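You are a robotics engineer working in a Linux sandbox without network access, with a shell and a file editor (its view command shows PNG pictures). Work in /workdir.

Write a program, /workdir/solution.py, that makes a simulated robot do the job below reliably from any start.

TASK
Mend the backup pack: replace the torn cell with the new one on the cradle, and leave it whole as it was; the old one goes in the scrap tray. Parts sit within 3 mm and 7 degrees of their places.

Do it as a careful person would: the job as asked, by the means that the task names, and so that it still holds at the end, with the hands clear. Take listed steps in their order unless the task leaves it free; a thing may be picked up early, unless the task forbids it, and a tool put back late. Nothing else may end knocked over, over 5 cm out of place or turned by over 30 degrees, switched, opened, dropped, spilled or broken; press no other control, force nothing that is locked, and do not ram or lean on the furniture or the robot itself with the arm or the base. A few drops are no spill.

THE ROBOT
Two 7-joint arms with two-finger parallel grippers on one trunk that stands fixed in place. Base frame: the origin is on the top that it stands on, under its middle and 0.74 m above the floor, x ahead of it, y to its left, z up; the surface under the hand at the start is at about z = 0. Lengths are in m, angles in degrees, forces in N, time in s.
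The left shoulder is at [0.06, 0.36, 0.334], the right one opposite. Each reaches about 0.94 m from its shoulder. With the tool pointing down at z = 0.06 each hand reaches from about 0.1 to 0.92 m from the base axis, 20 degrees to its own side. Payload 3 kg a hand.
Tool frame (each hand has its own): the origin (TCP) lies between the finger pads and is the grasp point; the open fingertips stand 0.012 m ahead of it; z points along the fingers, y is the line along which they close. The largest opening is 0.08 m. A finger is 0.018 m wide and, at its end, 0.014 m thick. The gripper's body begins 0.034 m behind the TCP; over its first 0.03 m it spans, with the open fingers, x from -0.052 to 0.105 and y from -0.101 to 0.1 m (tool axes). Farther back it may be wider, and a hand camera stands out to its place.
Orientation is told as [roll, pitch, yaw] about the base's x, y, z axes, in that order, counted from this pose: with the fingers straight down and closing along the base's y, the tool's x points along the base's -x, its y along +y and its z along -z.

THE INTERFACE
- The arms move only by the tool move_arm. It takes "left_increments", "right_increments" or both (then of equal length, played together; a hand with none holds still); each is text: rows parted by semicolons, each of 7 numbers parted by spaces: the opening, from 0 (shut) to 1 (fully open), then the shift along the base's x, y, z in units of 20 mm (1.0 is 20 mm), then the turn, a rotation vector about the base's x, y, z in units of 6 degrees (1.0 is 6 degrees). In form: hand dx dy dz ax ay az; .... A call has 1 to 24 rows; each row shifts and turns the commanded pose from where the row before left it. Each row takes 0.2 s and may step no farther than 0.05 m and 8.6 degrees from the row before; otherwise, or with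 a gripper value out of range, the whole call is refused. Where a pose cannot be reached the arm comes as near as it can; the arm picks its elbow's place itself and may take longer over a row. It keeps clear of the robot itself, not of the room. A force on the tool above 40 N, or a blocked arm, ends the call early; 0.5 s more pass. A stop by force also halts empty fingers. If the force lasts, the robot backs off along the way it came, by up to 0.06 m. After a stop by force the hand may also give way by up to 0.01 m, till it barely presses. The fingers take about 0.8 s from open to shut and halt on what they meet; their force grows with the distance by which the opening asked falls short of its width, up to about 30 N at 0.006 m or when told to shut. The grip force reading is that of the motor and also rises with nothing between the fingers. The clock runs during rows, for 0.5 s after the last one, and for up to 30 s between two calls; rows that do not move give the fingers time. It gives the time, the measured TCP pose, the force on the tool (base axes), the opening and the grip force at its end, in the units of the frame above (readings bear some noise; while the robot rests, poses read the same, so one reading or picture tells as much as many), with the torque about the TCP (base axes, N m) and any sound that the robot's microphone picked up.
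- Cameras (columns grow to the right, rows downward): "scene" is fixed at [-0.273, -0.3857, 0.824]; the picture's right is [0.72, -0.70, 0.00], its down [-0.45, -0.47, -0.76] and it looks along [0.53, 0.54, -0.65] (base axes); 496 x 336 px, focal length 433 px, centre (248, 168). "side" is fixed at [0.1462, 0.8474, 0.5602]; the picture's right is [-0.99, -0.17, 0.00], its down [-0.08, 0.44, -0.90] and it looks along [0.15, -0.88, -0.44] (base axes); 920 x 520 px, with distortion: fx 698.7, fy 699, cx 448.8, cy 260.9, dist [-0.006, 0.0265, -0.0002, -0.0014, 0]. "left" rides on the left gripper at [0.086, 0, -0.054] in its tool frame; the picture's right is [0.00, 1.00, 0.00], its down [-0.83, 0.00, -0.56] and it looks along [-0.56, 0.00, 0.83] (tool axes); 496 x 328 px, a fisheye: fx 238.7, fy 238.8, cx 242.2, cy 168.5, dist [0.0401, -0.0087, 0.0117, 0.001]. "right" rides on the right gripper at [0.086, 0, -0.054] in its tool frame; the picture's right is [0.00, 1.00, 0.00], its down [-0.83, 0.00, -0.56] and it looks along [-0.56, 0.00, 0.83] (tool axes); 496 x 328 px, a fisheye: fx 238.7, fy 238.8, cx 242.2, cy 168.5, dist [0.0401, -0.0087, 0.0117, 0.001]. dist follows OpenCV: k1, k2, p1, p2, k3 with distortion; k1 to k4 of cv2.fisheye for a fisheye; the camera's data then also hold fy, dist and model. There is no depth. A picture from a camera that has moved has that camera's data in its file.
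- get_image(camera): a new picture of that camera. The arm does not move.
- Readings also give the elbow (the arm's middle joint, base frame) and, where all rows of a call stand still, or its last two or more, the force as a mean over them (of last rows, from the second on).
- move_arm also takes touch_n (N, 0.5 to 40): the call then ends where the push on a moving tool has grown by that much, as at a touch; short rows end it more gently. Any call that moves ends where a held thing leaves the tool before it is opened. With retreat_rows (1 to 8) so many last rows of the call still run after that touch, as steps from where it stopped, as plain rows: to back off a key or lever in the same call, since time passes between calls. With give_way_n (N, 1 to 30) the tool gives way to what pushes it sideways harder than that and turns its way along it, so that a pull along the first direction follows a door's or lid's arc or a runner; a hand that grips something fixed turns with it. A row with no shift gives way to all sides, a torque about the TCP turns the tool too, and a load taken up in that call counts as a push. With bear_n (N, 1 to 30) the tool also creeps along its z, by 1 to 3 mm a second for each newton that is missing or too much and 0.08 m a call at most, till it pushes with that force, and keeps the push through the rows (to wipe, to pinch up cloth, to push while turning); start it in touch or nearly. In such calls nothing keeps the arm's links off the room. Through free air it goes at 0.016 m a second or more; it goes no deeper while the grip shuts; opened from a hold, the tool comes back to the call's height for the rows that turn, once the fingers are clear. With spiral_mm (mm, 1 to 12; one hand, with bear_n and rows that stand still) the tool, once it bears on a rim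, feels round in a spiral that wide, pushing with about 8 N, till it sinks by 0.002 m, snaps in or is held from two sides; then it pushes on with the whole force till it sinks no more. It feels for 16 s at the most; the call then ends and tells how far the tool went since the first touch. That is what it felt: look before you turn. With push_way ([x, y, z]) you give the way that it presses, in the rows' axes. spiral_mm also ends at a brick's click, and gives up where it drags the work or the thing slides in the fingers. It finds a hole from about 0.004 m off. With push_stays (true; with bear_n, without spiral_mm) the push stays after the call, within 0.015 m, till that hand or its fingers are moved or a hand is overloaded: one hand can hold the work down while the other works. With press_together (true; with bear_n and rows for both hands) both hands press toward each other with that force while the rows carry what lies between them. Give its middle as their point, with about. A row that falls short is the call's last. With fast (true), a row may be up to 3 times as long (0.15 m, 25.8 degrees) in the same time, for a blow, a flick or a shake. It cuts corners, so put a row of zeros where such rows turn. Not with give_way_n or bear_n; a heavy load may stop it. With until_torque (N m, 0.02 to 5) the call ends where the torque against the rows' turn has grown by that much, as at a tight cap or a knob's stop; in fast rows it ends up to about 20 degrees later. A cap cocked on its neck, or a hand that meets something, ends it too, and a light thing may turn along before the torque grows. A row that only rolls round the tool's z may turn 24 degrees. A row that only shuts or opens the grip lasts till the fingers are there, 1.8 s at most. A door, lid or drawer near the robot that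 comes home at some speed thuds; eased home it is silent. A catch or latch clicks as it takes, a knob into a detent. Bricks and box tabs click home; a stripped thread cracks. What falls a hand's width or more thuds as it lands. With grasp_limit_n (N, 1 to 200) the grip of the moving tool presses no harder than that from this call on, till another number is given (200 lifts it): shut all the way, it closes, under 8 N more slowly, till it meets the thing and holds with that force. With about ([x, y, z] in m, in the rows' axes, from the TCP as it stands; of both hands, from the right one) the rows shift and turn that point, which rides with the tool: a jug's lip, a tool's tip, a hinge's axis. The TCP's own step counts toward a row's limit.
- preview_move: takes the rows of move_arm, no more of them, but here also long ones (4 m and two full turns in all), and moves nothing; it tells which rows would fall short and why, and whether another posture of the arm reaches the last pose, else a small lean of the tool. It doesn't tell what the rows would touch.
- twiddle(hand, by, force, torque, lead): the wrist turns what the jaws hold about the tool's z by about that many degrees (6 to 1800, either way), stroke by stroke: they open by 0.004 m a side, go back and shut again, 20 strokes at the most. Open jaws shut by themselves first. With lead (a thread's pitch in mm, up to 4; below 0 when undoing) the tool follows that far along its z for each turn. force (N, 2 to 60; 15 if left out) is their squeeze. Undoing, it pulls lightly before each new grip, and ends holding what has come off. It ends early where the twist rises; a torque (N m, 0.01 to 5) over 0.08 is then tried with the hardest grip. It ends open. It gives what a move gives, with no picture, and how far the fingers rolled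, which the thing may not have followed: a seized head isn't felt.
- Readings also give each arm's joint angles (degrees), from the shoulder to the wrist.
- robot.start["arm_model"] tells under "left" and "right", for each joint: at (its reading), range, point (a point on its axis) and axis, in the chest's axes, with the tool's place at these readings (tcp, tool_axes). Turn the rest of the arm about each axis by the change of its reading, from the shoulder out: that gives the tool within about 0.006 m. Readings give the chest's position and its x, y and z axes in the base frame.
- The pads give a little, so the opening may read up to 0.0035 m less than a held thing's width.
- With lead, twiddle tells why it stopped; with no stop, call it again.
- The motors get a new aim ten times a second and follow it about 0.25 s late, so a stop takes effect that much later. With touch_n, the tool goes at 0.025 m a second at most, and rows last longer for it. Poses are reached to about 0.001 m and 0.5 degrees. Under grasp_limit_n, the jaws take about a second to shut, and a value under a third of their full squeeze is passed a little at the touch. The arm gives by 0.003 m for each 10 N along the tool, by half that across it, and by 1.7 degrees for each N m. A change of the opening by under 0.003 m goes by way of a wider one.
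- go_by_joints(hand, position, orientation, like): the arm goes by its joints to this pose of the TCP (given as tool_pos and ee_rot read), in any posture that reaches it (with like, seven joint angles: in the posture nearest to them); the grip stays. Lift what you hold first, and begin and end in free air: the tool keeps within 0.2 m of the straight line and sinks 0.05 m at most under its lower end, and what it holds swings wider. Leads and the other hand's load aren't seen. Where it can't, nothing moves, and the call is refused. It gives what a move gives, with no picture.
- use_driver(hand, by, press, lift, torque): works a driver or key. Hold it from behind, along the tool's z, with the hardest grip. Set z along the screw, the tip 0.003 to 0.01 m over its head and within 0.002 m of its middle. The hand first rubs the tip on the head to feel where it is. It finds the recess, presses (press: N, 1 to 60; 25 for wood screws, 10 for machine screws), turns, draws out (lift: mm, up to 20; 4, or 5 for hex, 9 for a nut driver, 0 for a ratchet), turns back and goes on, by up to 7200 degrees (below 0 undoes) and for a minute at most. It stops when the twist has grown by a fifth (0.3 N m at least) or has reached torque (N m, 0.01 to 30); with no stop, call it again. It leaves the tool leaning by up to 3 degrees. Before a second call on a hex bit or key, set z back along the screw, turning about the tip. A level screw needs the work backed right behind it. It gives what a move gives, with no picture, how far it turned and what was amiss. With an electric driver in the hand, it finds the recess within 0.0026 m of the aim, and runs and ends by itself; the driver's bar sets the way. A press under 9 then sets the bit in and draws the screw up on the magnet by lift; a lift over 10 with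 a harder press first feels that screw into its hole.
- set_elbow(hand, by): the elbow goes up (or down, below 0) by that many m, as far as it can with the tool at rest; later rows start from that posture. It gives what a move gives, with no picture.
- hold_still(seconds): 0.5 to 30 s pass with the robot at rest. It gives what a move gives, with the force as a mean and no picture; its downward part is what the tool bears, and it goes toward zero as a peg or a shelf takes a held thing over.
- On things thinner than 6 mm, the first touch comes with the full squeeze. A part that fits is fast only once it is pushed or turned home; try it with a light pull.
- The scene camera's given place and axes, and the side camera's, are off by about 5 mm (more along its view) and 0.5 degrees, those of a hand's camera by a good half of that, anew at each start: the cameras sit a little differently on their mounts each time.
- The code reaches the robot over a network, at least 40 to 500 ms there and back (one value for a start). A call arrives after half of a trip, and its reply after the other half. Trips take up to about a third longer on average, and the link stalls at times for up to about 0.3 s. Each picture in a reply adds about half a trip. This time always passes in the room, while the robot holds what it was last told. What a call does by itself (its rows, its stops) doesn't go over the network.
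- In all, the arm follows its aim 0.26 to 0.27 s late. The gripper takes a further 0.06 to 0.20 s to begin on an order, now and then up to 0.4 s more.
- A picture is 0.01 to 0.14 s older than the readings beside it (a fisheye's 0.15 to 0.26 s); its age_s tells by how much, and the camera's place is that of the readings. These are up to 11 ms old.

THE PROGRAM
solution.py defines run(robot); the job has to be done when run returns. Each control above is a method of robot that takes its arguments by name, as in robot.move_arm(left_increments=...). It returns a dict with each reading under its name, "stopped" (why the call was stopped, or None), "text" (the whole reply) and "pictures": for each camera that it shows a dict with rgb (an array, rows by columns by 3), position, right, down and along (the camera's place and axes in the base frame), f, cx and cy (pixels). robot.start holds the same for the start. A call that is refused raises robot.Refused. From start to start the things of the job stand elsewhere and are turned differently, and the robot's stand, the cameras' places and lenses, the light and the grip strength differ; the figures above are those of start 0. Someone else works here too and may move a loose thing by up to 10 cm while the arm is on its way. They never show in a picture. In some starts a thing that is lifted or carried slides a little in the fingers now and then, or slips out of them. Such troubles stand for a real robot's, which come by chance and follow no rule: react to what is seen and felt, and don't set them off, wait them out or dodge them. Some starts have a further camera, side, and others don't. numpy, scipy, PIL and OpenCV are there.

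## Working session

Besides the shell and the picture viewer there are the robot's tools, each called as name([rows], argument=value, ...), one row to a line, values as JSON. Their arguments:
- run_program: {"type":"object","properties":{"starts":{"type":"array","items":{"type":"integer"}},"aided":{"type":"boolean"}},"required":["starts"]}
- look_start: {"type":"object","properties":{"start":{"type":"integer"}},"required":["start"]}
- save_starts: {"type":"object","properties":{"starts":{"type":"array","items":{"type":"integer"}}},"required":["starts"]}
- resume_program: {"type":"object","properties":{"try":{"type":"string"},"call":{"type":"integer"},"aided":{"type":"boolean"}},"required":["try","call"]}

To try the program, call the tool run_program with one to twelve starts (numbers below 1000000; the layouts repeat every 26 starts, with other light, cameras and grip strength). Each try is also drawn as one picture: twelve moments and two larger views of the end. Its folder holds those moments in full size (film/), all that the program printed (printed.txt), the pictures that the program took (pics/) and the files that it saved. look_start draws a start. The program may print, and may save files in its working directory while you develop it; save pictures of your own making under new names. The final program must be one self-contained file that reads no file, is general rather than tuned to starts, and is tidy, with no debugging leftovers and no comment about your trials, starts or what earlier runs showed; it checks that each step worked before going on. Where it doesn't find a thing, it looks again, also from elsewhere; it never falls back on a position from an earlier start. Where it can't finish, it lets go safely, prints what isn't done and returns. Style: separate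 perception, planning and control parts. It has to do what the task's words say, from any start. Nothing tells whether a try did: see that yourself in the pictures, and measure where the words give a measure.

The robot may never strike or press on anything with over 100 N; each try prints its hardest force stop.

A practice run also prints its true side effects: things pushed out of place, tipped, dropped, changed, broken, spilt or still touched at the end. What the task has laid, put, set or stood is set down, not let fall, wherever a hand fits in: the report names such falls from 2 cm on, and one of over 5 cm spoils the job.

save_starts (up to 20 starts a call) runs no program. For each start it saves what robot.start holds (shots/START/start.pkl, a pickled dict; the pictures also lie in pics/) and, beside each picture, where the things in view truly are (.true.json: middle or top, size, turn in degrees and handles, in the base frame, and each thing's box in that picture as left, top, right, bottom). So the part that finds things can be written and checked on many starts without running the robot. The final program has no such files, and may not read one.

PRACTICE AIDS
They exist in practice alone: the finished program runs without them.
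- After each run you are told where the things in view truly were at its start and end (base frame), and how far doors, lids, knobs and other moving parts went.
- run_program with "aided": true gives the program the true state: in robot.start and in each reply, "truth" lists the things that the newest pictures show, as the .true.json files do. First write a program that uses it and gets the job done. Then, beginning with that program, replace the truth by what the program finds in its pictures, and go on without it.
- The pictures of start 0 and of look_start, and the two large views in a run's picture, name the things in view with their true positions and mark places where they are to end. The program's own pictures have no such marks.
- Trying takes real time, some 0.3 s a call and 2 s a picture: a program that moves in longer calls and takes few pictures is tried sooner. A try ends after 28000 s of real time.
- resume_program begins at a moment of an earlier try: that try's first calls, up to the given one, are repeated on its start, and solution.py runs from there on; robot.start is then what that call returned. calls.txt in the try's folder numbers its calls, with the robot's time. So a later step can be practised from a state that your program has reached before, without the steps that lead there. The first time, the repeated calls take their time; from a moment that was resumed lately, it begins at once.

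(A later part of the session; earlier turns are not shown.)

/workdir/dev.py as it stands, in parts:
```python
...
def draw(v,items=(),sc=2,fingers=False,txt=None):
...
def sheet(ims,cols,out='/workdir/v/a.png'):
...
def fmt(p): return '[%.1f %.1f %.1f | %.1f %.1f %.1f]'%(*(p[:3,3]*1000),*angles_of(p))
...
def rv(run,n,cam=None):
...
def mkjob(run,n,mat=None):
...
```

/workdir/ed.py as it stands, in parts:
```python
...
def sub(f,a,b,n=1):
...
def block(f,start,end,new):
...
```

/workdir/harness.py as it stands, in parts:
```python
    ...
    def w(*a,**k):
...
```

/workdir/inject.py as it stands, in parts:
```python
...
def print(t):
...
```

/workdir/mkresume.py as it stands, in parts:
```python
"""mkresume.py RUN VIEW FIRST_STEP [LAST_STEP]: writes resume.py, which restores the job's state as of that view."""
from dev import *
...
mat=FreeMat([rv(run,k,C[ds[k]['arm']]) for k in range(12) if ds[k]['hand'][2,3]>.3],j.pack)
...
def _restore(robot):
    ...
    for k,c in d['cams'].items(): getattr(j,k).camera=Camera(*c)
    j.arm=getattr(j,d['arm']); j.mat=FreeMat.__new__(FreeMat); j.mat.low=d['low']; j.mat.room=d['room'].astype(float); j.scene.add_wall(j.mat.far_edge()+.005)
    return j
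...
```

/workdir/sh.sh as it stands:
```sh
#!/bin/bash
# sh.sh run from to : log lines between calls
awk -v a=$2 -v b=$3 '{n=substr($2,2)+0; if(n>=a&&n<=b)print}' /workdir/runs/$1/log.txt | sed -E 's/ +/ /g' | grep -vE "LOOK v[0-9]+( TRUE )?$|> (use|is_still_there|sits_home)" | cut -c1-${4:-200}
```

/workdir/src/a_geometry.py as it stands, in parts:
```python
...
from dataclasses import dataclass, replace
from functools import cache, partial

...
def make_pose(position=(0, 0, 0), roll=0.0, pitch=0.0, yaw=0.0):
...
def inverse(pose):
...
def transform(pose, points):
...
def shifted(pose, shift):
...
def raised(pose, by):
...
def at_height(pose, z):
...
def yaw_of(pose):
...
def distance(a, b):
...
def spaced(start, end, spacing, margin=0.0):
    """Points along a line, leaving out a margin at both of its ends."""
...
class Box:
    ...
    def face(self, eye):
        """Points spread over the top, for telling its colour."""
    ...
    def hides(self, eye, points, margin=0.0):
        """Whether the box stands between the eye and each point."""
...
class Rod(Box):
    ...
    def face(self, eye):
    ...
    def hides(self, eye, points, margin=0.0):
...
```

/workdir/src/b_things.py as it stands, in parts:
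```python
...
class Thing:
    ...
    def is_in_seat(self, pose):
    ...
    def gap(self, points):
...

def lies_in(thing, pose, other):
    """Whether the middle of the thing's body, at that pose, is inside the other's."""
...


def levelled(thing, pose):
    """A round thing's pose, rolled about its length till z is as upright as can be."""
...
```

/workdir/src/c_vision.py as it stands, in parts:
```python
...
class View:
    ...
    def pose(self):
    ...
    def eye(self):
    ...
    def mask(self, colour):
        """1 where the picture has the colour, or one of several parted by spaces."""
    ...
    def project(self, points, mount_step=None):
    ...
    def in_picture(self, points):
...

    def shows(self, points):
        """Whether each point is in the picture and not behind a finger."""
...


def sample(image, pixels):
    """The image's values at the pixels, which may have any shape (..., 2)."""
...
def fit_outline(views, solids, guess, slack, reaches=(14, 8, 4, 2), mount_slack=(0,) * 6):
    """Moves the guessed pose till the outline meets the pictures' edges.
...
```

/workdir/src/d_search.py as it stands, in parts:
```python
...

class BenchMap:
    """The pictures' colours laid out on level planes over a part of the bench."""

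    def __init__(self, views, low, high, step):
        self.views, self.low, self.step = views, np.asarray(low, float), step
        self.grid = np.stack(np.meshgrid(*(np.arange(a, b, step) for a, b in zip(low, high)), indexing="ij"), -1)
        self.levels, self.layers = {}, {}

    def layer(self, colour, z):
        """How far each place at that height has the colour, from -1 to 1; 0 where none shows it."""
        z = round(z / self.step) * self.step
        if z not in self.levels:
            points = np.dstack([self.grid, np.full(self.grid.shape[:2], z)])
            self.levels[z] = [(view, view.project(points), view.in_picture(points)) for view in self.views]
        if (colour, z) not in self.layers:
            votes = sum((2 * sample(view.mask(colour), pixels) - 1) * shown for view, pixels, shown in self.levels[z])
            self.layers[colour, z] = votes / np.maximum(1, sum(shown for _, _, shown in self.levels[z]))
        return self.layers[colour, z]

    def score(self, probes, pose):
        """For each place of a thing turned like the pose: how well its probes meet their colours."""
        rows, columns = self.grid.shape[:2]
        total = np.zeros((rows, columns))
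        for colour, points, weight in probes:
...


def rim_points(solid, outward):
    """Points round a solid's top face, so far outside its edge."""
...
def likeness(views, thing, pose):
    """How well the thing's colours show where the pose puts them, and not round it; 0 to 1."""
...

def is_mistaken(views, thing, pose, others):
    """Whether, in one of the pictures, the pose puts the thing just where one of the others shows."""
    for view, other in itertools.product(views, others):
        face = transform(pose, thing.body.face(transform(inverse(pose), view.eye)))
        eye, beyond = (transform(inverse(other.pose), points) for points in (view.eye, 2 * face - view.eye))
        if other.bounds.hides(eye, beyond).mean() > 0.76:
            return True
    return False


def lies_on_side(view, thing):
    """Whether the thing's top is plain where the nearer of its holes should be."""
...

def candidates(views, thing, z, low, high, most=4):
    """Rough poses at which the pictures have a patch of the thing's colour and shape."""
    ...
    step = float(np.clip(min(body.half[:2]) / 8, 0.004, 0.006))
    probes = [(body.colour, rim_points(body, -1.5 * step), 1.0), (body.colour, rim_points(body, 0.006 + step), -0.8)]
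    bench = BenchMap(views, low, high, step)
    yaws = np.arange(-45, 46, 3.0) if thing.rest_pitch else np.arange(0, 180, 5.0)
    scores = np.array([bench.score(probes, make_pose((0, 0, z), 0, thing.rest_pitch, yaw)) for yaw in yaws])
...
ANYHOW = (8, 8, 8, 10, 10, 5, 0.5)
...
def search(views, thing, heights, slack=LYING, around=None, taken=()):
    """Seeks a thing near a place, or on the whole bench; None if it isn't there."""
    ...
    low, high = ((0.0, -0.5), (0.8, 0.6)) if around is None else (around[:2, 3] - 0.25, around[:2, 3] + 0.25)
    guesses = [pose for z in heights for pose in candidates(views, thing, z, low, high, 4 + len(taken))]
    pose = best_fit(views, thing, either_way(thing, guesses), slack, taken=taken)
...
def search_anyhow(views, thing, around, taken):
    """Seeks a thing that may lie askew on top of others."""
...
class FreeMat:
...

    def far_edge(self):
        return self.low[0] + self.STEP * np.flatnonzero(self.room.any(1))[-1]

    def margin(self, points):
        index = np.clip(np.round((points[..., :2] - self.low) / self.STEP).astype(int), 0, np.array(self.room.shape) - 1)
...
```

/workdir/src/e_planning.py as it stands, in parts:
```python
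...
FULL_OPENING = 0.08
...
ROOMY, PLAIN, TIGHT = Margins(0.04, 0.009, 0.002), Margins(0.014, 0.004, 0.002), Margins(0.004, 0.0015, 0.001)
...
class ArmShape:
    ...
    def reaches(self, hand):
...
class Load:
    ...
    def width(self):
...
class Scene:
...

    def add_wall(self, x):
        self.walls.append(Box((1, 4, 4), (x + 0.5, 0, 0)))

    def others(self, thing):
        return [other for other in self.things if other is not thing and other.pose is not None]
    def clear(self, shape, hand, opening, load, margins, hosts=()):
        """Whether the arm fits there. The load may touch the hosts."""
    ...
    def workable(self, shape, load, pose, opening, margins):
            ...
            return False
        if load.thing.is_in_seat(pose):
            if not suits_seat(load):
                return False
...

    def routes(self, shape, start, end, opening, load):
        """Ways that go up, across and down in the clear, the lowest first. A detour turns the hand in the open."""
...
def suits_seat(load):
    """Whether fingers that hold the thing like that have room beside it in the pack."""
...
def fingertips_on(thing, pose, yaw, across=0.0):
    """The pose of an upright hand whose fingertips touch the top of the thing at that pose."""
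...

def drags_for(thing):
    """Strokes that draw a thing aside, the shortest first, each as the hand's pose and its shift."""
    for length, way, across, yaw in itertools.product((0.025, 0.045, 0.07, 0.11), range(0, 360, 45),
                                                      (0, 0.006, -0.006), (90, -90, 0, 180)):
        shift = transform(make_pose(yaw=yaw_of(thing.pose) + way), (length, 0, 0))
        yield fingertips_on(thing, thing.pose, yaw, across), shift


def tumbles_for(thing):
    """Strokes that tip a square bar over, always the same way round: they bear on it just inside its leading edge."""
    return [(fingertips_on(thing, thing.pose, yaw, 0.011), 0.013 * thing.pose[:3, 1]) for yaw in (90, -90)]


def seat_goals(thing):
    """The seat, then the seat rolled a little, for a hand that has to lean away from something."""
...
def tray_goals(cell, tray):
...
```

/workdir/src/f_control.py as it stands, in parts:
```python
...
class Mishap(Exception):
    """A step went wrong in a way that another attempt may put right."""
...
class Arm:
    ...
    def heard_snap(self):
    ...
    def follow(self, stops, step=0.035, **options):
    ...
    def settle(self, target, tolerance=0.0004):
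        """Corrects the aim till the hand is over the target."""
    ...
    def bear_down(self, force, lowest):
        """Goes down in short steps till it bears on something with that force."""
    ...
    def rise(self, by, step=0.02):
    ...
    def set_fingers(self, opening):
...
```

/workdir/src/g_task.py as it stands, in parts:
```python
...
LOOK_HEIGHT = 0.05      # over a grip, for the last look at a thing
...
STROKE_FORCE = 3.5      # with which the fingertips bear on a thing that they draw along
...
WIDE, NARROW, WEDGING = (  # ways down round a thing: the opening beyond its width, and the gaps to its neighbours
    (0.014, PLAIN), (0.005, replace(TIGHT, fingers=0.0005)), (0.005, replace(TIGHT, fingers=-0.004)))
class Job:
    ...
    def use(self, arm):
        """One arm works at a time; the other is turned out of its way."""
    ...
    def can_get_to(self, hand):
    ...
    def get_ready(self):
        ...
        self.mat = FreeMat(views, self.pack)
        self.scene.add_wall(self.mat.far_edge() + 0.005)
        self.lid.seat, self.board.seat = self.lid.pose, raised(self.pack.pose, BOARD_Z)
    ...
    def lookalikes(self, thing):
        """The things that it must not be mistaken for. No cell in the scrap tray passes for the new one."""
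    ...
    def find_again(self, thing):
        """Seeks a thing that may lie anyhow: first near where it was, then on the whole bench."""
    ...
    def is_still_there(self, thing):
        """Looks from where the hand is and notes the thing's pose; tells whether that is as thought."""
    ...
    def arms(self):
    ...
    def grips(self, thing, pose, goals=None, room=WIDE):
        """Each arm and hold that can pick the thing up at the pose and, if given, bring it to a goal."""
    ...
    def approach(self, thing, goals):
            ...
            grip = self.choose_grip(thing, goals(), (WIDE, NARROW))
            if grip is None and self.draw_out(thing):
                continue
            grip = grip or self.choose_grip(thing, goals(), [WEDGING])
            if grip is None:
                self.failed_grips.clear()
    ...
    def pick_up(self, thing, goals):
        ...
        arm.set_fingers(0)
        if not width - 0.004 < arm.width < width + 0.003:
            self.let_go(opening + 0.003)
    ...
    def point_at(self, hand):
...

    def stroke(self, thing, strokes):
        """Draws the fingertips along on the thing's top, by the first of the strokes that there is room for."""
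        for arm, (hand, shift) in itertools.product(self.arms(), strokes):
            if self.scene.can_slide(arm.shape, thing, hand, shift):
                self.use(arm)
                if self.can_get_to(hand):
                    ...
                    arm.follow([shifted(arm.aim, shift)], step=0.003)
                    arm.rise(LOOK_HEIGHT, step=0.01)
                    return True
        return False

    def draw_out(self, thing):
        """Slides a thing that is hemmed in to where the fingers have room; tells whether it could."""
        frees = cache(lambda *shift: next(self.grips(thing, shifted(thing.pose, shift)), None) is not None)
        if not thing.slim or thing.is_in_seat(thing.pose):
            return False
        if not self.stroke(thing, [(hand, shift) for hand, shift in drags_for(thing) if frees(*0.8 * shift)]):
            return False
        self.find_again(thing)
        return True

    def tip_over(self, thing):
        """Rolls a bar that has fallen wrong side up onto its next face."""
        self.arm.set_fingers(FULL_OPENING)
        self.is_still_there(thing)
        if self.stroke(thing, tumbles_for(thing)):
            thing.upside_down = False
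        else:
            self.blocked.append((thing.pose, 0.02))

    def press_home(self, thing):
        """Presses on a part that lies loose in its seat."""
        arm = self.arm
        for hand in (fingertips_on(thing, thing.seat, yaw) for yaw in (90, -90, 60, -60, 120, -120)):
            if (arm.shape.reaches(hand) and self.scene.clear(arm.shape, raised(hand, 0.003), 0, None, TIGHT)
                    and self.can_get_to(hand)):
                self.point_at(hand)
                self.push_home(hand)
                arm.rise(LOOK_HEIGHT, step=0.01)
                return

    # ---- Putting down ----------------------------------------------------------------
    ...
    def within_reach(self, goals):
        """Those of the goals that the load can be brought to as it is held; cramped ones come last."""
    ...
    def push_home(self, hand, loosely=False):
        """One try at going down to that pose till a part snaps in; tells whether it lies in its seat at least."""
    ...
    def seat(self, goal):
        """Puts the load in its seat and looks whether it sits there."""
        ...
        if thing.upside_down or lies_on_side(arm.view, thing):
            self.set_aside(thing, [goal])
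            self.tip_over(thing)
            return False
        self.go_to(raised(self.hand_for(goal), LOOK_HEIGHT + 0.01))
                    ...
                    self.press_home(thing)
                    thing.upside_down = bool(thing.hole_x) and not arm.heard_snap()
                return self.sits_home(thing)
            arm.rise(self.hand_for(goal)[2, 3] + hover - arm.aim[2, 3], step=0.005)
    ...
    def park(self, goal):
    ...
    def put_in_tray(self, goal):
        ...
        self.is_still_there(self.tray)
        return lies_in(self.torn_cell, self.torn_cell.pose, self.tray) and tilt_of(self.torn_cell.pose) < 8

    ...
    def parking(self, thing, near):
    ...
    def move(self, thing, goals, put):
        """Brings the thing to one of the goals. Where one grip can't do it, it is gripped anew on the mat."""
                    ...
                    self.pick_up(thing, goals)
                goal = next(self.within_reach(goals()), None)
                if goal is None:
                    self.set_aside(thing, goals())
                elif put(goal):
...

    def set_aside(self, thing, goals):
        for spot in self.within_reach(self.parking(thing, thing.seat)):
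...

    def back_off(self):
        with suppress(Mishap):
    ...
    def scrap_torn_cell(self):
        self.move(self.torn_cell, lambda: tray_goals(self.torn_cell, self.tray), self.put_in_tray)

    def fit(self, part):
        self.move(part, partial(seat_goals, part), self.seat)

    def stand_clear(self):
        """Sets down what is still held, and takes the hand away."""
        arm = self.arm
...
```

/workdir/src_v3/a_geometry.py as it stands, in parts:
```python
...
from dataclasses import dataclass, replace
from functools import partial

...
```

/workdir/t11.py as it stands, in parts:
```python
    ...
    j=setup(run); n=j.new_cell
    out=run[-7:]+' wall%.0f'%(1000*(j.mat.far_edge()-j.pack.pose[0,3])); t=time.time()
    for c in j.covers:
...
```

```bash
cd /workdir && n=$(grep "> move(torn" runs/024_start147/log.txt | tail -1 | awk '{print substr($2,2)}'); ./sh.sh 024_start147 $n $((n+70)) 250 | grep -E "heard|DROP|!!|> (seat|press|stroke|set_aside)|= (search_any|sits|stroke|draw)|choose" | cut -d' ' -f2- | sed -E 's/ r\[[^]]*\]//; s/, \[[^]]*\], \([a-z0-9 ,]*\)\)//' | cut -c1-130 | head -14; echo;  n=$(grep "> move(far" runs/024_start141/log.txt | tail -1 | awk '{print substr($2,2)}'); ./sh.sh 024_start141 $n $((n+60)) 250 | grep -E "heard|DROP|!!|> (seat|press|stroke|set_aside)|= (search_any|sits|stroke|draw)|choose" | cut -d' ' -f2- | sed -E 's/ r\[[^]]*\]//; s/, \[[^]]*\], \([a-z0-9 ,]*\)\)//' | cut -c1-130 | head -12
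```

```text
497.0 #315 = choose_grip() -> (hold[0.0 0.0 -8.0|0.0 0.0 0.0],0.0188)
525.3 #336 ** DROP torn cell from [244.3 -57.9 73.4|-0.0 1.6 -7.0]
528.3 #338 !! Mishap in put_in_tray: the torn cell slipped out of the fingers
544.2 #349 = search_anyhow((v51,v52,v53), torn cell -> None cpu 3.6
561.7 #360 = search_anyhow((v54,v55,v56), torn cell -> [77.8 124.8 19.4|0.0 -0.2 157.6] cpu 3.3
561.7 #360 = choose_grip() -> None
561.7 #360 > stroke(torn cell, (([77.8 124.7 40.6|0.0 0.0 -112.4],.),([77.8 124.7 40.6|0.0 0.0 67.6],.),([77.8 124.7 40.6|0.0 0.0 
561.7 #360 = stroke -> False
561.7 #360 = draw_out(torn cell) -> False cpu 3.7
561.7 #360 = choose_grip() -> None
561.7 #360 !! Mishap in pick_up: no hand gets at the torn cell
576.1 #365 = search_anyhow((v57), torn cell -> [258.3 -5.8 33.1|0.0 -9.1 3.6] cpu 1.4
576.1 #366 = choose_grip() -> (hold[-0.0 0.0 -9.0|0.0 -10.0 0.0],0.032)

431.4 #235 = choose_grip() -> (hold[0.0 0.0 0.0|0.0 0.0 0.0],0.026)
453.4 #246 . r n5 p[271.6, 19.0, 56.6] F[-0.3, 0.2, -0.1] w11.0 s2 ** heard: pop
461.6 #251 ** DROP far clip from [271.7 17.8 108.0|-0.0 1.4 90.3]
465.1 #253 !! Mishap in park: the far clip slipped out of the fingers
483.8 #266 = search_anyhow((v39,v40,v41), far clip -> [336.6 61.4 12.8|-0.0 -1.4 91.6]
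483.8 #266 = choose_grip() -> None
483.8 #266 > stroke(far clip, ())
483.8 #266 = stroke -> False
483.8 #266 = draw_out(far clip) -> False cpu 3.7
483.8 #266 = choose_grip() -> None
483.8 #266 !! Mishap in pick_up: no hand gets at the far clip
506.4 #278 = search_anyhow((v42,v43,v44), far clip -> [336.1 62.4 12.9|-0.0 -0.3 91.1]
```

```bash
cd /workdir && cat > t20.py <<'EOF'
from dev import *
run='024_start147'
j,v=mkjob(run,53); vs=[rv(run,k,v.camera) for k in (51,52,53)]; t=j.torn_cell
p=make_pose((.236,-.061,.026),yaw=3)
f=fit_outline(vs,t.solids,p,np.multiply(ANYHOW,(1,1,1,0,1,1,1)),(8,4,2)); print(fmt(f.pose),f.share,f.count,likeness(vs,t,f.pose),is_mistaken(vs,t,f.pose,j.lookalikes(t)))
for z in t.rest_z+np.array([0,.008,.026,.042]): print([fmt(c) for c in candidates(vs,t,z,p[:2,3]-.25,p[:2,3]+.25,8) if distance(c,p)<.04])
sheet([draw(x,[(t.solids,f.pose)],sc=2)[80:420,250:750] for x in vs],3)
EOF
python t20.py
```

```text
[236.0 -61.3 25.6 | -0.0 -1.9 3.6] 0.7113196348647703 239.00339731456285 1.0 False
['[254.0 -79.0 9.1 | 0.0 0.0 15.0]', '[230.0 -75.0 9.1 | 0.0 0.0 160.0]']
['[246.0 -83.0 17.1 | 0.0 0.0 5.0]', '[226.0 -75.0 17.1 | 0.0 0.0 160.0]']
['[238.0 -71.0 35.1 | 0.0 0.0 165.0]', '[262.0 -75.0 35.1 | 0.0 0.0 5.0]']
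['[238.0 -67.0 51.1 | 0.0 0.0 175.0]', '[218.0 -71.0 51.1 | 0.0 0.0 170.0]']
```

View /workdir/v/a.png

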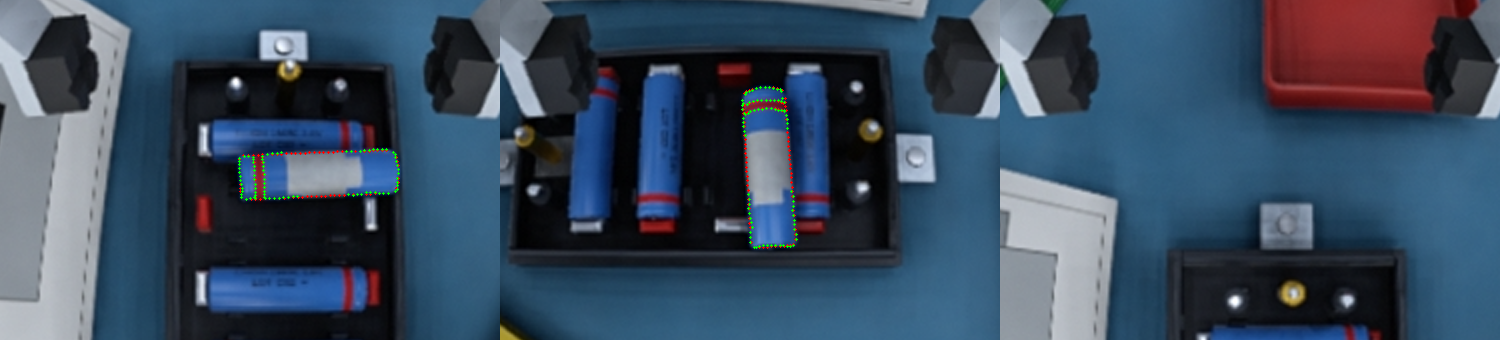

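```bash
cd /workdir && python - <<'EOF'
from ed import *
sub('c','''    def shows(self, points):''','''    def in_line_with(self, thing, points):
        """Whether each point falls where the picture has the thing."""
        back = inverse(thing.pose)
        return thing.bounds.hides(transform(back, self.eye), transform(back, 2 * points - self.eye))

    def shows(self, points):''')
block('d','def is_mistaken','def lies_on_side','''def is_mistaken(views, thing, pose, others):
    """Whether, in one of the pictures, the pose puts the thing just where one of the others shows."""
    faces = [transform(pose, thing.body.face(transform(inverse(pose), view.eye))) for view in views]
    return any(view.in_line_with(other, face).mean() > 0.7 for view, face in zip(views, faces) for other in others)


''')
block('d','class BenchMap','    def score','''class BenchMap:
    """The pictures' colours laid out on level planes over a part of the bench, leaving out the taken things."""

    def __init__(self, views, low, high, step, taken=()):
        self.views, self.low, self.step, self.taken = views, np.asarray(low, float), step, taken
        self.grid = np.stack(np.meshgrid(*(np.arange(a, b, step) for a, b in zip(low, high)), indexing="ij"), -1)
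        self.layers = {}

    def layer(self, colour, z):
        """How far each place at that height has the colour, from -1 to 1; 0 where none shows it."""
        z = round(z / self.step) * self.step
        if (colour, z) not in self.layers:
            points = np.dstack([self.grid, np.full(self.grid.shape[:2], z)])
            votes = voters = 0
            for view in self.views:
                coloured, shown = sample(view.mask(colour), view.project(points)), view.in_picture(points)
                for other in self.taken:
                    coloured[view.in_line_with(other, points)] = 0
                votes, voters = votes + (2 * coloured - 1) * shown, voters + shown
            self.layers[colour, z] = votes / np.maximum(1, voters)
        return self.layers[colour, z]

''')
sub('d','def candidates(views, thing, z, low, high, most=4):','def candidates(views, thing, z, low, high, taken, most=4):')
sub('d','''    probes = [(body.colour, rim_points(body, -1.5 * step), 1.0), (body.colour, rim_points(body, 0.006 + step), -0.8)]
    bench = BenchMap(views, low, high, step)
''','''    inside = [point for point in rim_points(body, -1.5 * step) if all(mark.gap(point) > 0 for mark in thing.solids[1:])]
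    probes = [(body.colour, inside, 1.0), (body.colour, rim_points(body, 0.006 + step), -0.8)]
    bench = BenchMap(views, low, high, step, taken)
''')
sub('d','low, high, 4 + len(taken))]','low, high, taken)]')
block('d','    def far_edge','    def margin','''    def corners(self):
        """The lowest and the highest x and y of the mat."""
        places = self.low + self.STEP * np.argwhere(self.room)
        return places.min(0), places.max(0)

''')
block('e','    def add_wall','    def others','''    def fence_in(self, low, high):
        """Keeps the hands off the wall behind the mat, and off the benches on both sides of it."""
        self.walls = [Box((1, 4, 4), (high[0] + 0.505, 0, 0)),
                      *[Box((2, 1, 0.28), (0, y, 0.14)) for y in (low[1] - 0.59, high[1] + 0.59)]]

''')
sub('g','self.scene.add_wall(self.mat.far_edge() + 0.005)','self.scene.fence_in(*self.mat.corners())')
block('e','        if load.thing.is_in_seat(pose):\n            if not suits_seat','    def routes','''        shut = replace(margins, fingers=-0.001)  # nothing else may come between the pads
        if load.thing.is_in_seat(pose):
            if not suits_seat(load):
                return False
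            margins = shut = replace(margins, fingers=-1)
        hosts = self.hosts(load.thing, pose)
        return (all(self.clear(shape, raised(hand, up), opening, load, margins, hosts) for up in (0, 0.03, 0.06))
                and self.clear(shape, hand, load.width(), load, shut, hosts))

    def can_slide(self, shape, thing, pose, hand, shift):
        """Whether shut fingertips on the thing's top can draw it along from that pose by the shift."""
        load, others = Load(thing, inverse(hand) @ pose), self.others(thing)
        steps = np.linspace(0 * shift, shift, 2 + int(np.linalg.norm(shift) / 0.005))
        if not (shape.reaches(hand) and shape.reaches(shifted(hand, shift))
                and all(self.clear(shape, shifted(hand, step), 0, load, TIGHT, others) for step in steps)):
            return False
        swept = transform(pose, thing.surface) + steps[:, None]
        return all(gaps.min() > min(gaps[0].min(), 0) - 0.002 for gaps in (other.gap(swept) for other in others))

''')
block('e','def drags_for','def seat_goals','''def drags_for(thing):
    """Strokes that draw a thing aside, the shortest first, each as the hand's pose and its shift."""
    for length, way, across, yaw in itertools.product((0.025, 0.045, 0.07, 0.11, 0.16, 0.22), range(0, 360, 45),
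                                                      (0, 0.006, -0.006), (90, -90, 0, 180)):
        shift = transform(make_pose(yaw=yaw_of(thing.pose) + way), (length, 0, 0))
        yield fingertips_on(thing, thing.pose, yaw, across), shift


def tumbles_for(thing, pose):
    """Strokes that tip a square bar over, always the same way round: they bear on it just inside its leading edge."""
    return [(fingertips_on(thing, pose, yaw, 0.011), 0.013 * pose[:3, 1]) for yaw in (90, -90)]


''')
sub('g','''        for arm, (hand, shift) in itertools.product(self.arms(), strokes):
            if self.scene.can_slide(arm.shape, thing, hand, shift):
''','''        for arm, (hand, shift) in itertools.product(self.arms(), strokes):
            if self.scene.can_slide(arm.shape, thing, thing.pose, hand, shift) and helps(*shift):
''')
sub('g','''    def stroke(self, thing, strokes):
        """Draws the fingertips along on the thing's top, by the first of the strokes that there is room for."""''','''    def stroke(self, thing, strokes, helps=lambda *shift: True):
        """Draws the fingertips along on the thing's top, by the first of the strokes that has room and helps."""''')
block('g','    def draw_out','    def press_home','''    def draw_out(self, thing):
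        """Slides a thing that is hemmed in to where the fingers have room; tells whether it could."""
        @cache
        def frees(*shift):
            return any(self.grips(thing, shifted(thing.pose, np.multiply(shift, 0.9))))

        drawn = thing.slim and not thing.is_in_seat(thing.pose) and self.stroke(thing, drags_for(thing), frees)
        if drawn:
            self.find_again(thing)
        return drawn

    def tip_over(self, thing):
        """Lays down a bar that is held wrong side up, and rolls it onto its next face."""
        self.set_aside(thing, lambda spot: any(self.scene.can_slide(self.arm.shape, thing, spot, hand, 2 * shift)
                                               for hand, shift in tumbles_for(thing, spot)))
        self.arm.set_fingers(FULL_OPENING)
        self.is_still_there(thing)
        if self.stroke(thing, tumbles_for(thing, thing.pose)):
            thing.upside_down = False

''')
sub('g','''                    arm.rise(LOOK_HEIGHT, step=0.01)
                    return True
        return False

    def draw_out''','''                    thing.pose = shifted(thing.pose, shift)
                    arm.rise(LOOK_HEIGHT, step=0.01)
                    return True
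        return False

    def draw_out''')
sub('g','''            self.set_aside(thing, [goal])
            self.tip_over(thing)
''','''            self.tip_over(thing)
''')
sub('g','''                    thing.upside_down = bool(thing.hole_x) and not arm.heard_snap()
''','')
sub('g','''"""Presses on a part that lies loose in its seat."""''','''"""Presses on a part that lies loose in its seat. A clip that doesn't snap in then is upside down."""''')
sub('g','raised(hand, 0.003), 0, None, TIGHT)','raised(hand, 0.008), 0, None, TIGHT)')
sub('g','''                self.push_home(hand)
                arm.rise(LOOK_HEIGHT, step=0.01)
''','''                self.push_home(hand)
                arm.rise(LOOK_HEIGHT, step=0.01)
                thing.upside_down = bool(thing.hole_x) and not arm.heard_snap()
''')
sub('g','self.set_aside(thing, goals())','self.set_aside(thing, lambda spot: any(self.grips(thing, spot, wanted)))')
sub('g','''                goal = next(self.within_reach(goals()), None)
''','''                wanted = goals()
                goal = next(self.within_reach(wanted), None)
''')
block('g','    def set_aside','    def back_off','''    def set_aside(self, thing, suits):
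        """Lays the load on the handiest place on the mat that suits."""
        spot = next(filter(suits, self.within_reach(self.parking(thing, thing.seat))), None)
        if spot is None:
            raise Mishap(f"there is no place for the {thing.name}")
        self.park(spot)

''')
sub('g','arm.width < width + 0.003:','arm.width < width + 0.0015:')
sub('t11.py','j.scene.add_wall(j.mat.far_edge()+.005)','j.scene.fence_in(*j.mat.corners())')
sub('t11.py',"' wall%.0f'%(1000*(j.mat.far_edge()-j.pack.pose[0,3]))","' %d %d %d'%tuple(np.round(1000*(np.array(j.mat.corners())-j.pack.pose[:2,3])).ravel()[1:])")
sub('mkresume.py','j.scene.add_wall(j.mat.far_edge()+.005)','j.scene.fence_in(*j.mat.corners())')
EOF
cat > gw.py <<'EOF'
import re,glob,collections
W=collections.defaultdict(list)
for f in glob.glob('runs/0[12]*/log.txt'):
    name=None; st=0
    for l in open(f):
        m=re.search(r'> pick_up\(([a-z ]+)',l)
        if m: name=m[1].split()[-1]; st=1
        m=re.search(r'\. [lr] n\d+ (T?) ?p\[.* w([\d.]+)',l)
        if m and st==1 and m[1]: st=2
        elif m and st==2 and not m[1]: W[name].append(float(m[2])); st=0
        if '!!' in l or '> stroke' in l: st=0
for k,v in W.items(): print(k,sorted(collections.Counter(round(x*2)/2 for x in v).items()))
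EOF
python gw.py; grep -cE "> seat|> park" runs/024_start133/log.txt; grep -E "> move|= stroke|sits_home -> False|!!" runs/024_start133/log.txt | grep -v slipped | sed -E 's/ +/ /g' | cut -c1-70 | tr '\n' ';'
```

```text
lid [(13.0, 1), (13.5, 44), (14.0, 68), (16.0, 1), (16.5, 1)]
board [(22.5, 1), (23.0, 32), (23.5, 82), (24.0, 4), (24.5, 3)]
clip [(0.0, 7), (9.5, 2), (10.0, 7), (10.5, 7), (11.0, 151), (11.5, 94), (12.0, 3)]
cell [(16.5, 9), (17.0, 82), (17.5, 24), (20.0, 1), (64.0, 1), (64.5, 15)]
26
 116.1 #69 > move(lid, ., .); 179.2 #105 > move(board, ., .); 231.9 #132 > move(near clip, ., .); 330.7 #188 > move(far clip, ., .); 430.1 #251 > move(torn cell, ., .); 547.0 #324 > move(new cell, ., .); 598.9 #358 > move(far clip, ., .); 673.5 #399 > move(near clip, ., .); 935.9 #575 = sits_home -> False;1003.4 #618 = stroke -> False;1084.9 #667 = stroke -> True;1217.1 #765 = sits_home -> False;1295.2 #812 = stroke -> True;1374.6 #860 = stroke -> True;1447.8 #908 > move(board, ., .);1590.5 #998 = sits_home -> False;1627.3 #1017 !! Mishap in pick_up: the fingers met something on their ;1790.8 #1106 > move(lid, ., .);
```

```bash
cd /workdir && python - <<'EOF'
from ed import *
sub('g','arm.width < width + 0.0015:','arm.width < width + (0.001 if thing.round else 0.003):')
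EOF
./sh.sh 024_start133 655 682 130 | grep -E "TRUE cell clip|\. [lr] |stroke" | cut -d' ' -f2- | head -16; ./sh.sh 024_start133 668 900 130 | grep -oE "#[0-9]+ LOOK v[0-9]+ TRUE cell clip.*" | awk '{print $1,$NF}' | uniq -f1 | tr '\n' ' '; python - <<'EOF'
from dev import *
import time
run='024_start147'
for a in (51,54):
    j,v=mkjob(run,a+2); vs=[rv(run,k,v.camera) for k in range(a,a+3)]; t=j.torn_cell; t0=time.time()
    p=search_anyhow(vs,t,t.pose,j.lookalikes(t)); print(p is not None and fmt(p),time.time()-t0)
t.pose=p; print([ (fmt(inverse(g[1].hold)) if g else None) for g in [next(j.grips(t,p,None,r),None) for r in (WIDE,NARROW,WEDGING)]])
def trydrag(j,t):
    t0=time.time(); fr=cache(lambda *s:any(j.grips(t,shifted(t.pose,np.multiply(s,.9)))))
    print(next(((a.name,fmt(h),s.round(3)) for a,(h,s) in itertools.product(j.arms(),drags_for(t)) if j.scene.can_slide(a.shape,t,t.pose,h,s) and fr(*s)),None),time.time()-t0)
trydrag(j,t)
j,v=mkjob('024_start141',42); trydrag(j,j.clips[1])
j,v=mkjob('024_start150',45); t=j.torn_cell; print([ (fmt(inverse(g[1].hold)) if g else None) for g in [next(j.grips(t,t.pose,None,r),None) for r in (WIDE,NARROW,WEDGING)]]); trydrag(j,t)
EOF
```

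```text
#655 . r n3 p[249.6, 261.3, 63.2] r[-0.2, 0.2, 90.1] F[0.1, -0.3, 0.1] w79.7 s-7 
#656 > stroke(near clip, (([240.3 261.0 23.2|0.0 0.0 180.0],.),([240.3 261.0 23.2|0.0 0.0 -0.0],.)))
#658 . r n3 p[249.6, 261.3, 63.2] r[-0.2, 0.2, 90.1] F[-0.4, -0.4, 0.4] w0.0 s-7 
#660 . r n14 p[242.9, 262.5, 73.6] r[-0.5, 0.0, 180.0] F[0.0, -0.6, -0.6] w0.0 s3 
#661 . r n11 T p[242.4, 263.5, 35.2] r[-0.5, 0.0, 179.9] F[-0.4, 0.1, -0.7] w0.0 s4 
#662 . r n1 p[240.5, 261.4, 35.3] r[0.0, 0.0, 179.9] F[0.3, -0.3, 0.7] w0.0 s4 
#663 . r n10 T p[240.6, 261.7, 23.1] r[0.0, 0.0, 179.9] F[-0.4, -0.1, 1.0] w0.0 s5 ** stopped in row 9 (right hand): TOUCH
#664 . r n3 p[240.6, 261.9, 23.1] r[0.0, 0.0, 179.9] F[-0.8, -0.6, 2.1] w0.0 s4 
#665 . r n3 p[240.7, 262.1, 23.1] r[0.0, 0.1, 179.9] F[-1.2, -1.0, 5.3] w0.0 s4 
#666 . r n6 p[228.5, 261.6, 23.3] r[-0.1, 0.2, 179.8] F[1.6, 0.8, 4.0] w0.0 s5 
#667 . r n6 p[227.9, 261.4, 69.8] r[0.0, 0.0, 179.9] F[0.5, -0.7, 0.0] w0.0 s4 
#667 = stroke -> True
#669 . r n24 p[304.9, 300.9, 129.3] r[-0.8, 23.7, 27.1] F[0.2, -0.7, -0.2] w79.8 s-8 
#670 . r n5 p[318.0, 306.9, 130.6] r[-0.6, 27.9, -0.2] F[0.3, 0.0, -0.2] w79.8 s-14 
#673 . r n5 p[242.1, 262.3, 130.3] r[-0.4, 28.0, -0.2] F[-0.6, -0.1, -0.5] w79.8 s-19 
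#674 . r n2 p[242.3, 262.3, 130.2] r[-0.5, 28.0, -0.2] F[-0.8, 0.2, -0.2] w79.8 s-19 
#675 t180 #694 t179 #697 t180 #793 t179 #801 t180 #819 t90 #868 t0 #888 t1 [236.0 -61.3 25.6 | 0.0 -1.9 3.6] 2.7995822429656982
[235.9 -61.3 25.7 | 0.0 -2.2 3.5] 2.6162867546081543
[None, '[0.0 -1.9 9.1 | 0.0 12.0 -90.0]', '[0.0 0.0 8.0 | 0.0 0.0 -90.0]']
('left', '[235.6 -61.3 46.9 | 0.0 0.0 3.5]', array([0.045, 0.003, 0.   ])) 3.0371294021606445
None 2.8760087490081787
[None, None, '[-11.0 0.0 8.0 | 0.0 0.0 0.0]']
('left', '[262.8 -190.2 33.3 | 0.0 0.0 -86.5]', array([0.017, 0.019, 0.   ])) 0.3396182060241699
```

```bash
cd /workdir && python - <<'EOF'
from ed import *
block('e','    def can_slide','    def routes','''    def can_slide(self, thing, shift):
        """Whether the thing runs into nothing on that way."""
        swept = transform(thing.pose, thing.surface) + spaced((0, 0, 0), shift, 0.004)[:, None]
        return all(gaps.min() > min(gaps[0].min(), 0) - 0.002 for gaps in (other.gap(swept) for other in self.others(thing)))

    def can_stroke(self, shape, thing, hand, shift):
        """Whether the hand, with its shut fingertips on the thing, has room for that shift."""
        load, others = Load(thing, np.eye(4)), self.others(thing) + self.walls + self.robot
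        return all(shape.reaches(pose) and self.clear(shape, pose, 0, load, TIGHT, others)
                   for pose in (shifted(hand, step) for step in spaced((0, 0, 0), shift, 0.006)))

''')
block('e','def drags_for','def seat_goals','''def shifts_for(thing):
    """Shifts along and across a thing, the shortest first."""
    lengths = [0] + [side * length for length in (0.022, 0.045, 0.07, 0.11, 0.16, 0.23) for side in (1, -1)]
    steps = sorted(itertools.product(lengths, lengths, [0]), key=np.linalg.norm)
    return transform(make_pose(yaw=yaw_of(thing.pose)), steps[1:])


def drags_for(thing, shifts):
    """Strokes that draw a thing along by one of the shifts, each as the hand's pose and its shift."""
    for shift in shifts:
        for across, yaw in itertools.product((0, 0.006, -0.006), (90, -90, 0, 180)):
            yield fingertips_on(thing, thing.pose, yaw, across), shift


def tumbles_for(thing, pose):
    """Strokes that tip a square bar over, always the same way round: they bear on it just inside its leading edge."""
    return [(fingertips_on(thing, pose, yaw, 0.0118), 0.013 * pose[:3, 1]) for yaw in (90, -90)]


''')
block('g','    def stroke(','    def press_home','''    def stroke(self, thing, strokes):
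        """Draws the fingertips along on the thing's top, by the first of the strokes that there is room for."""
        for hand, shift in strokes:
            for arm in self.arms():
                if not self.scene.can_stroke(arm.shape, thing, hand, shift):
                    continue
                self.use(arm)
                if self.can_get_to(hand):
                    self.point_at(hand)
                    arm.settle(at_height(hand, arm.pose[2, 3]), tolerance=0.0005)
                    arm.bear_down(STROKE_FORCE, lowest=hand[2, 3] - 0.005)
                    arm.follow([shifted(arm.aim, shift)], step=0.003, touch_n=12)
                    thing.pose = shifted(thing.pose, shift)
                    arm.rise(LOOK_HEIGHT, step=0.01)
                    return True
        return False

    def draw_out(self, thing):
        """Slides a cell or clip that is hemmed in to where the fingers have room; tells whether it could."""
        if not thing.slim or thing.is_in_seat(thing.pose):
            return False
        shifts = (shift for shift in shifts_for(thing)
                  if self.scene.can_slide(thing, shift) and any(self.grips(thing, shifted(thing.pose, 0.9 * shift))))
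        return self.stroke(thing, drags_for(thing, shifts))

    def tip_over(self, thing):
        """Lays down a clip that is held wrong side up, and rolls it onto its next face."""
        self.set_aside(thing, lambda spot: any(self.scene.can_stroke(self.arm.shape, thing, hand, 2 * shift)
                                               for hand, shift in tumbles_for(thing, spot)))
        self.arm.set_fingers(FULL_OPENING)
        self.is_still_there(thing)
        if self.stroke(thing, tumbles_for(thing, thing.pose)):
            thing.upside_down = False

''')
sub('g','''            if grip is None and self.draw_out(thing):
                continue
''','''            if grip is None and self.draw_out(thing):
                self.find_again(thing)
                continue
''')
sub('a','from functools import cache, partial','from functools import partial')
sub('g','''        self.move(self.torn_cell, lambda: tray_goals(self.torn_cell, self.tray), self.put_in_tray)
''','''        try:
            self.move(self.torn_cell, lambda: tray_goals(self.torn_cell, self.tray), self.put_in_tray)
        except GiveUp:
            if self.arm.load or not lies_in(self.torn_cell, self.tray):
                raise
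            print("The torn cell slipped into the scrap tray and stays there as it fell.")
''')
sub('g','lies_in(self.torn_cell, self.torn_cell.pose, self.tray)','lies_in(self.torn_cell, self.tray)')
block('b','def lies_in','def levelled','''def lies_in(thing, other):
    return other.body.gap(transform(inverse(other.pose) @ thing.pose, thing.body.centre)) < 0


''')
EOF
python - <<'EOF'
from dev import *
import time
def trydrag(j,t):
    t0=time.time(); sh=(s for s in shifts_for(t) if j.scene.can_slide(t,s) and any(j.grips(t,shifted(t.pose,.9*s))))
    print(next(((a.name,fmt(h),s.round(3)) for h,s in drags_for(t,sh) for a in j.arms() if j.scene.can_stroke(a.shape,t,h,s)),None),time.time()-t0)
j,v=mkjob('024_start141',42); trydrag(j,j.clips[1])
j,v=mkjob('024_start150',45); trydrag(j,j.torn_cell)
EOF
(python t11.py 015_start0 015_start53 015_start54 015_start55 015_start56 013_start5 013_start6 015_start59 015_start8 012_start9 012_start10 013_start11 012_start12 > /tmp/a.txt &  OUT=/workdir/v/b.png python t11.py 012_start13 015_start14 012_start15 012_start16 015_start17 012_start18 012_start19 015_start72 013_start21 013_start22 013_start23 015_start24 015_start77 > /tmp/b.txt; wait); cat /tmp/a.txt /tmp/b.txt
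```

```text
None 12.448429584503174
('left', '[262.8 -190.2 33.3 | 0.0 0.0 -86.5]', array([0.021, 0.023, 0.   ])) 1.0330889225006104
_start0 -345 387 470 r(310 260 90) r(190 20 90) r(370 -180 90) r(430 -220 90) torn:l new:r 7.7s
start53 -345 392 495 r(190 -20 90) r(385 200 90) r(220 160 120) r(445 280 90) torn:l new:r 7.4s
start54 -345 382 475 r(295 260 90) r(190 40 90) r(385 -200 90) r(445 -220 90) torn:l new:r 6.8s
start55 -350 392 475 r(160 120 90) r(445 220 90) r(250 260 90) r(370 120 -180) torn:l new:r 7.4s
start56 -345 382 470 r(325 200 90) r(190 -20 90) r(175 100 30) r(415 -280 0) torn:l new:r 9.1s
_start5 -345 392 475 r(295 260 90) r(190 40 90) r(145 140 30) r(460 280 90) torn:l new:None any:r0,0,90(385 100 -90) 14.8s
_start6 -345 387 495 r(295 260 90) r(190 40 90) r(460 280 60) r(130 120 -150) torn:l new:None any:r0,0,90(355 -160 -60) 10.7s
start59 -350 392 470 r(355 300 90) r(235 60 90) r(175 40 90) r(400 -180 90) torn:r new:r 7.9s
_start8 -345 372 470 r(190 40 90) r(340 240 90) r(280 220 90) r-6,0,0(400 240 90) torn:r0,10,0 new:r 7.3s
_start9 -340 387 465 r(400 280 90) r(190 80 90) r(115 100 90) r(235 280 120) torn:r0,10,0 new:None any:r0,0,90(385 60 -90) 10.7s
start10 -340 377 465 r(190 -20 90) r(205 180 90) r(355 140 30) r(445 280 90) torn:l new:r 7.6s
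start11 -340 392 475 r(280 260 90) r(385 -220 90) r(445 -220 90) r(505 -240 60) torn:l new:r 6.4s
start12 -350 387 465 r(190 -20 90) r(445 -20 90) r(430 -220 90) r(400 180 90) torn:l new:r 8.0s
start13 -345 387 465 r(190 -20 89) r(460 -180 89) r(430 80 89) r(310 180 89) torn:l new:r 8.2s
start14 -345 382 475 r(145 120 90) r(385 260 90) r(415 -300 0) r(355 -200 90) torn:l new:r 11.6s
start15 -340 392 500 r(190 -20 89) r(265 180 89) r(445 160 59) r(205 200 89) torn:l new:r 8.3s
start16 -340 387 480 r(190 0 90) r(280 220 90) r(400 220 90) r(340 240 90) torn:r0,10,0 new:None any:r0,35,0(205 140 60) 8.9s
start17 -340 382 475 r(250 220 90) r(400 -260 60) r(145 40 60) r(460 -280 60) torn:l new:None any:r0,12,90(505 -320 30) 5.6s
start18 -345 392 475 r(295 260 90) r(190 20 90) r(370 -180 90) r(430 -200 90) torn:l new:None any:r0,-22,0(220 140 -0) 8.6s
start19 -345 387 470 r(340 180 90) r(505 220 90) r(145 40 60) r(175 180 120) torn:l new:r 8.2s
start72 -350 392 480 r(100 140 120) r(370 -140 90) r(310 260 120) r(190 -20 150) torn:r0,10,0 new:r 5.4s
start21 -340 387 465 r(430 200 90) r(235 -40 90) r(250 140 90) r(280 280 120) torn:l new:r 9.0s
start22 -345 387 490 r(190 60 90) r(355 300 90) r(295 280 90) r(400 -140 90) torn:r new:None any:r0,0,90(475 -180 -0) 8.8s
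start23 -350 397 500 r(430 200 89) r(265 220 89) r(265 -60 89) r(175 -20 119) torn:l new:r 9.5s
start24 -345 387 475 r(430 300 90) r(205 20 90) r(265 40 90) r(265 260 120) torn:r new:r 8.0s
start77 -340 397 475 r(145 140 89) r(370 -80 89) r(430 -80 89) r(310 300 29) torn:r new:None any:r0,-12,90(220 0 -1) 5.6s
```

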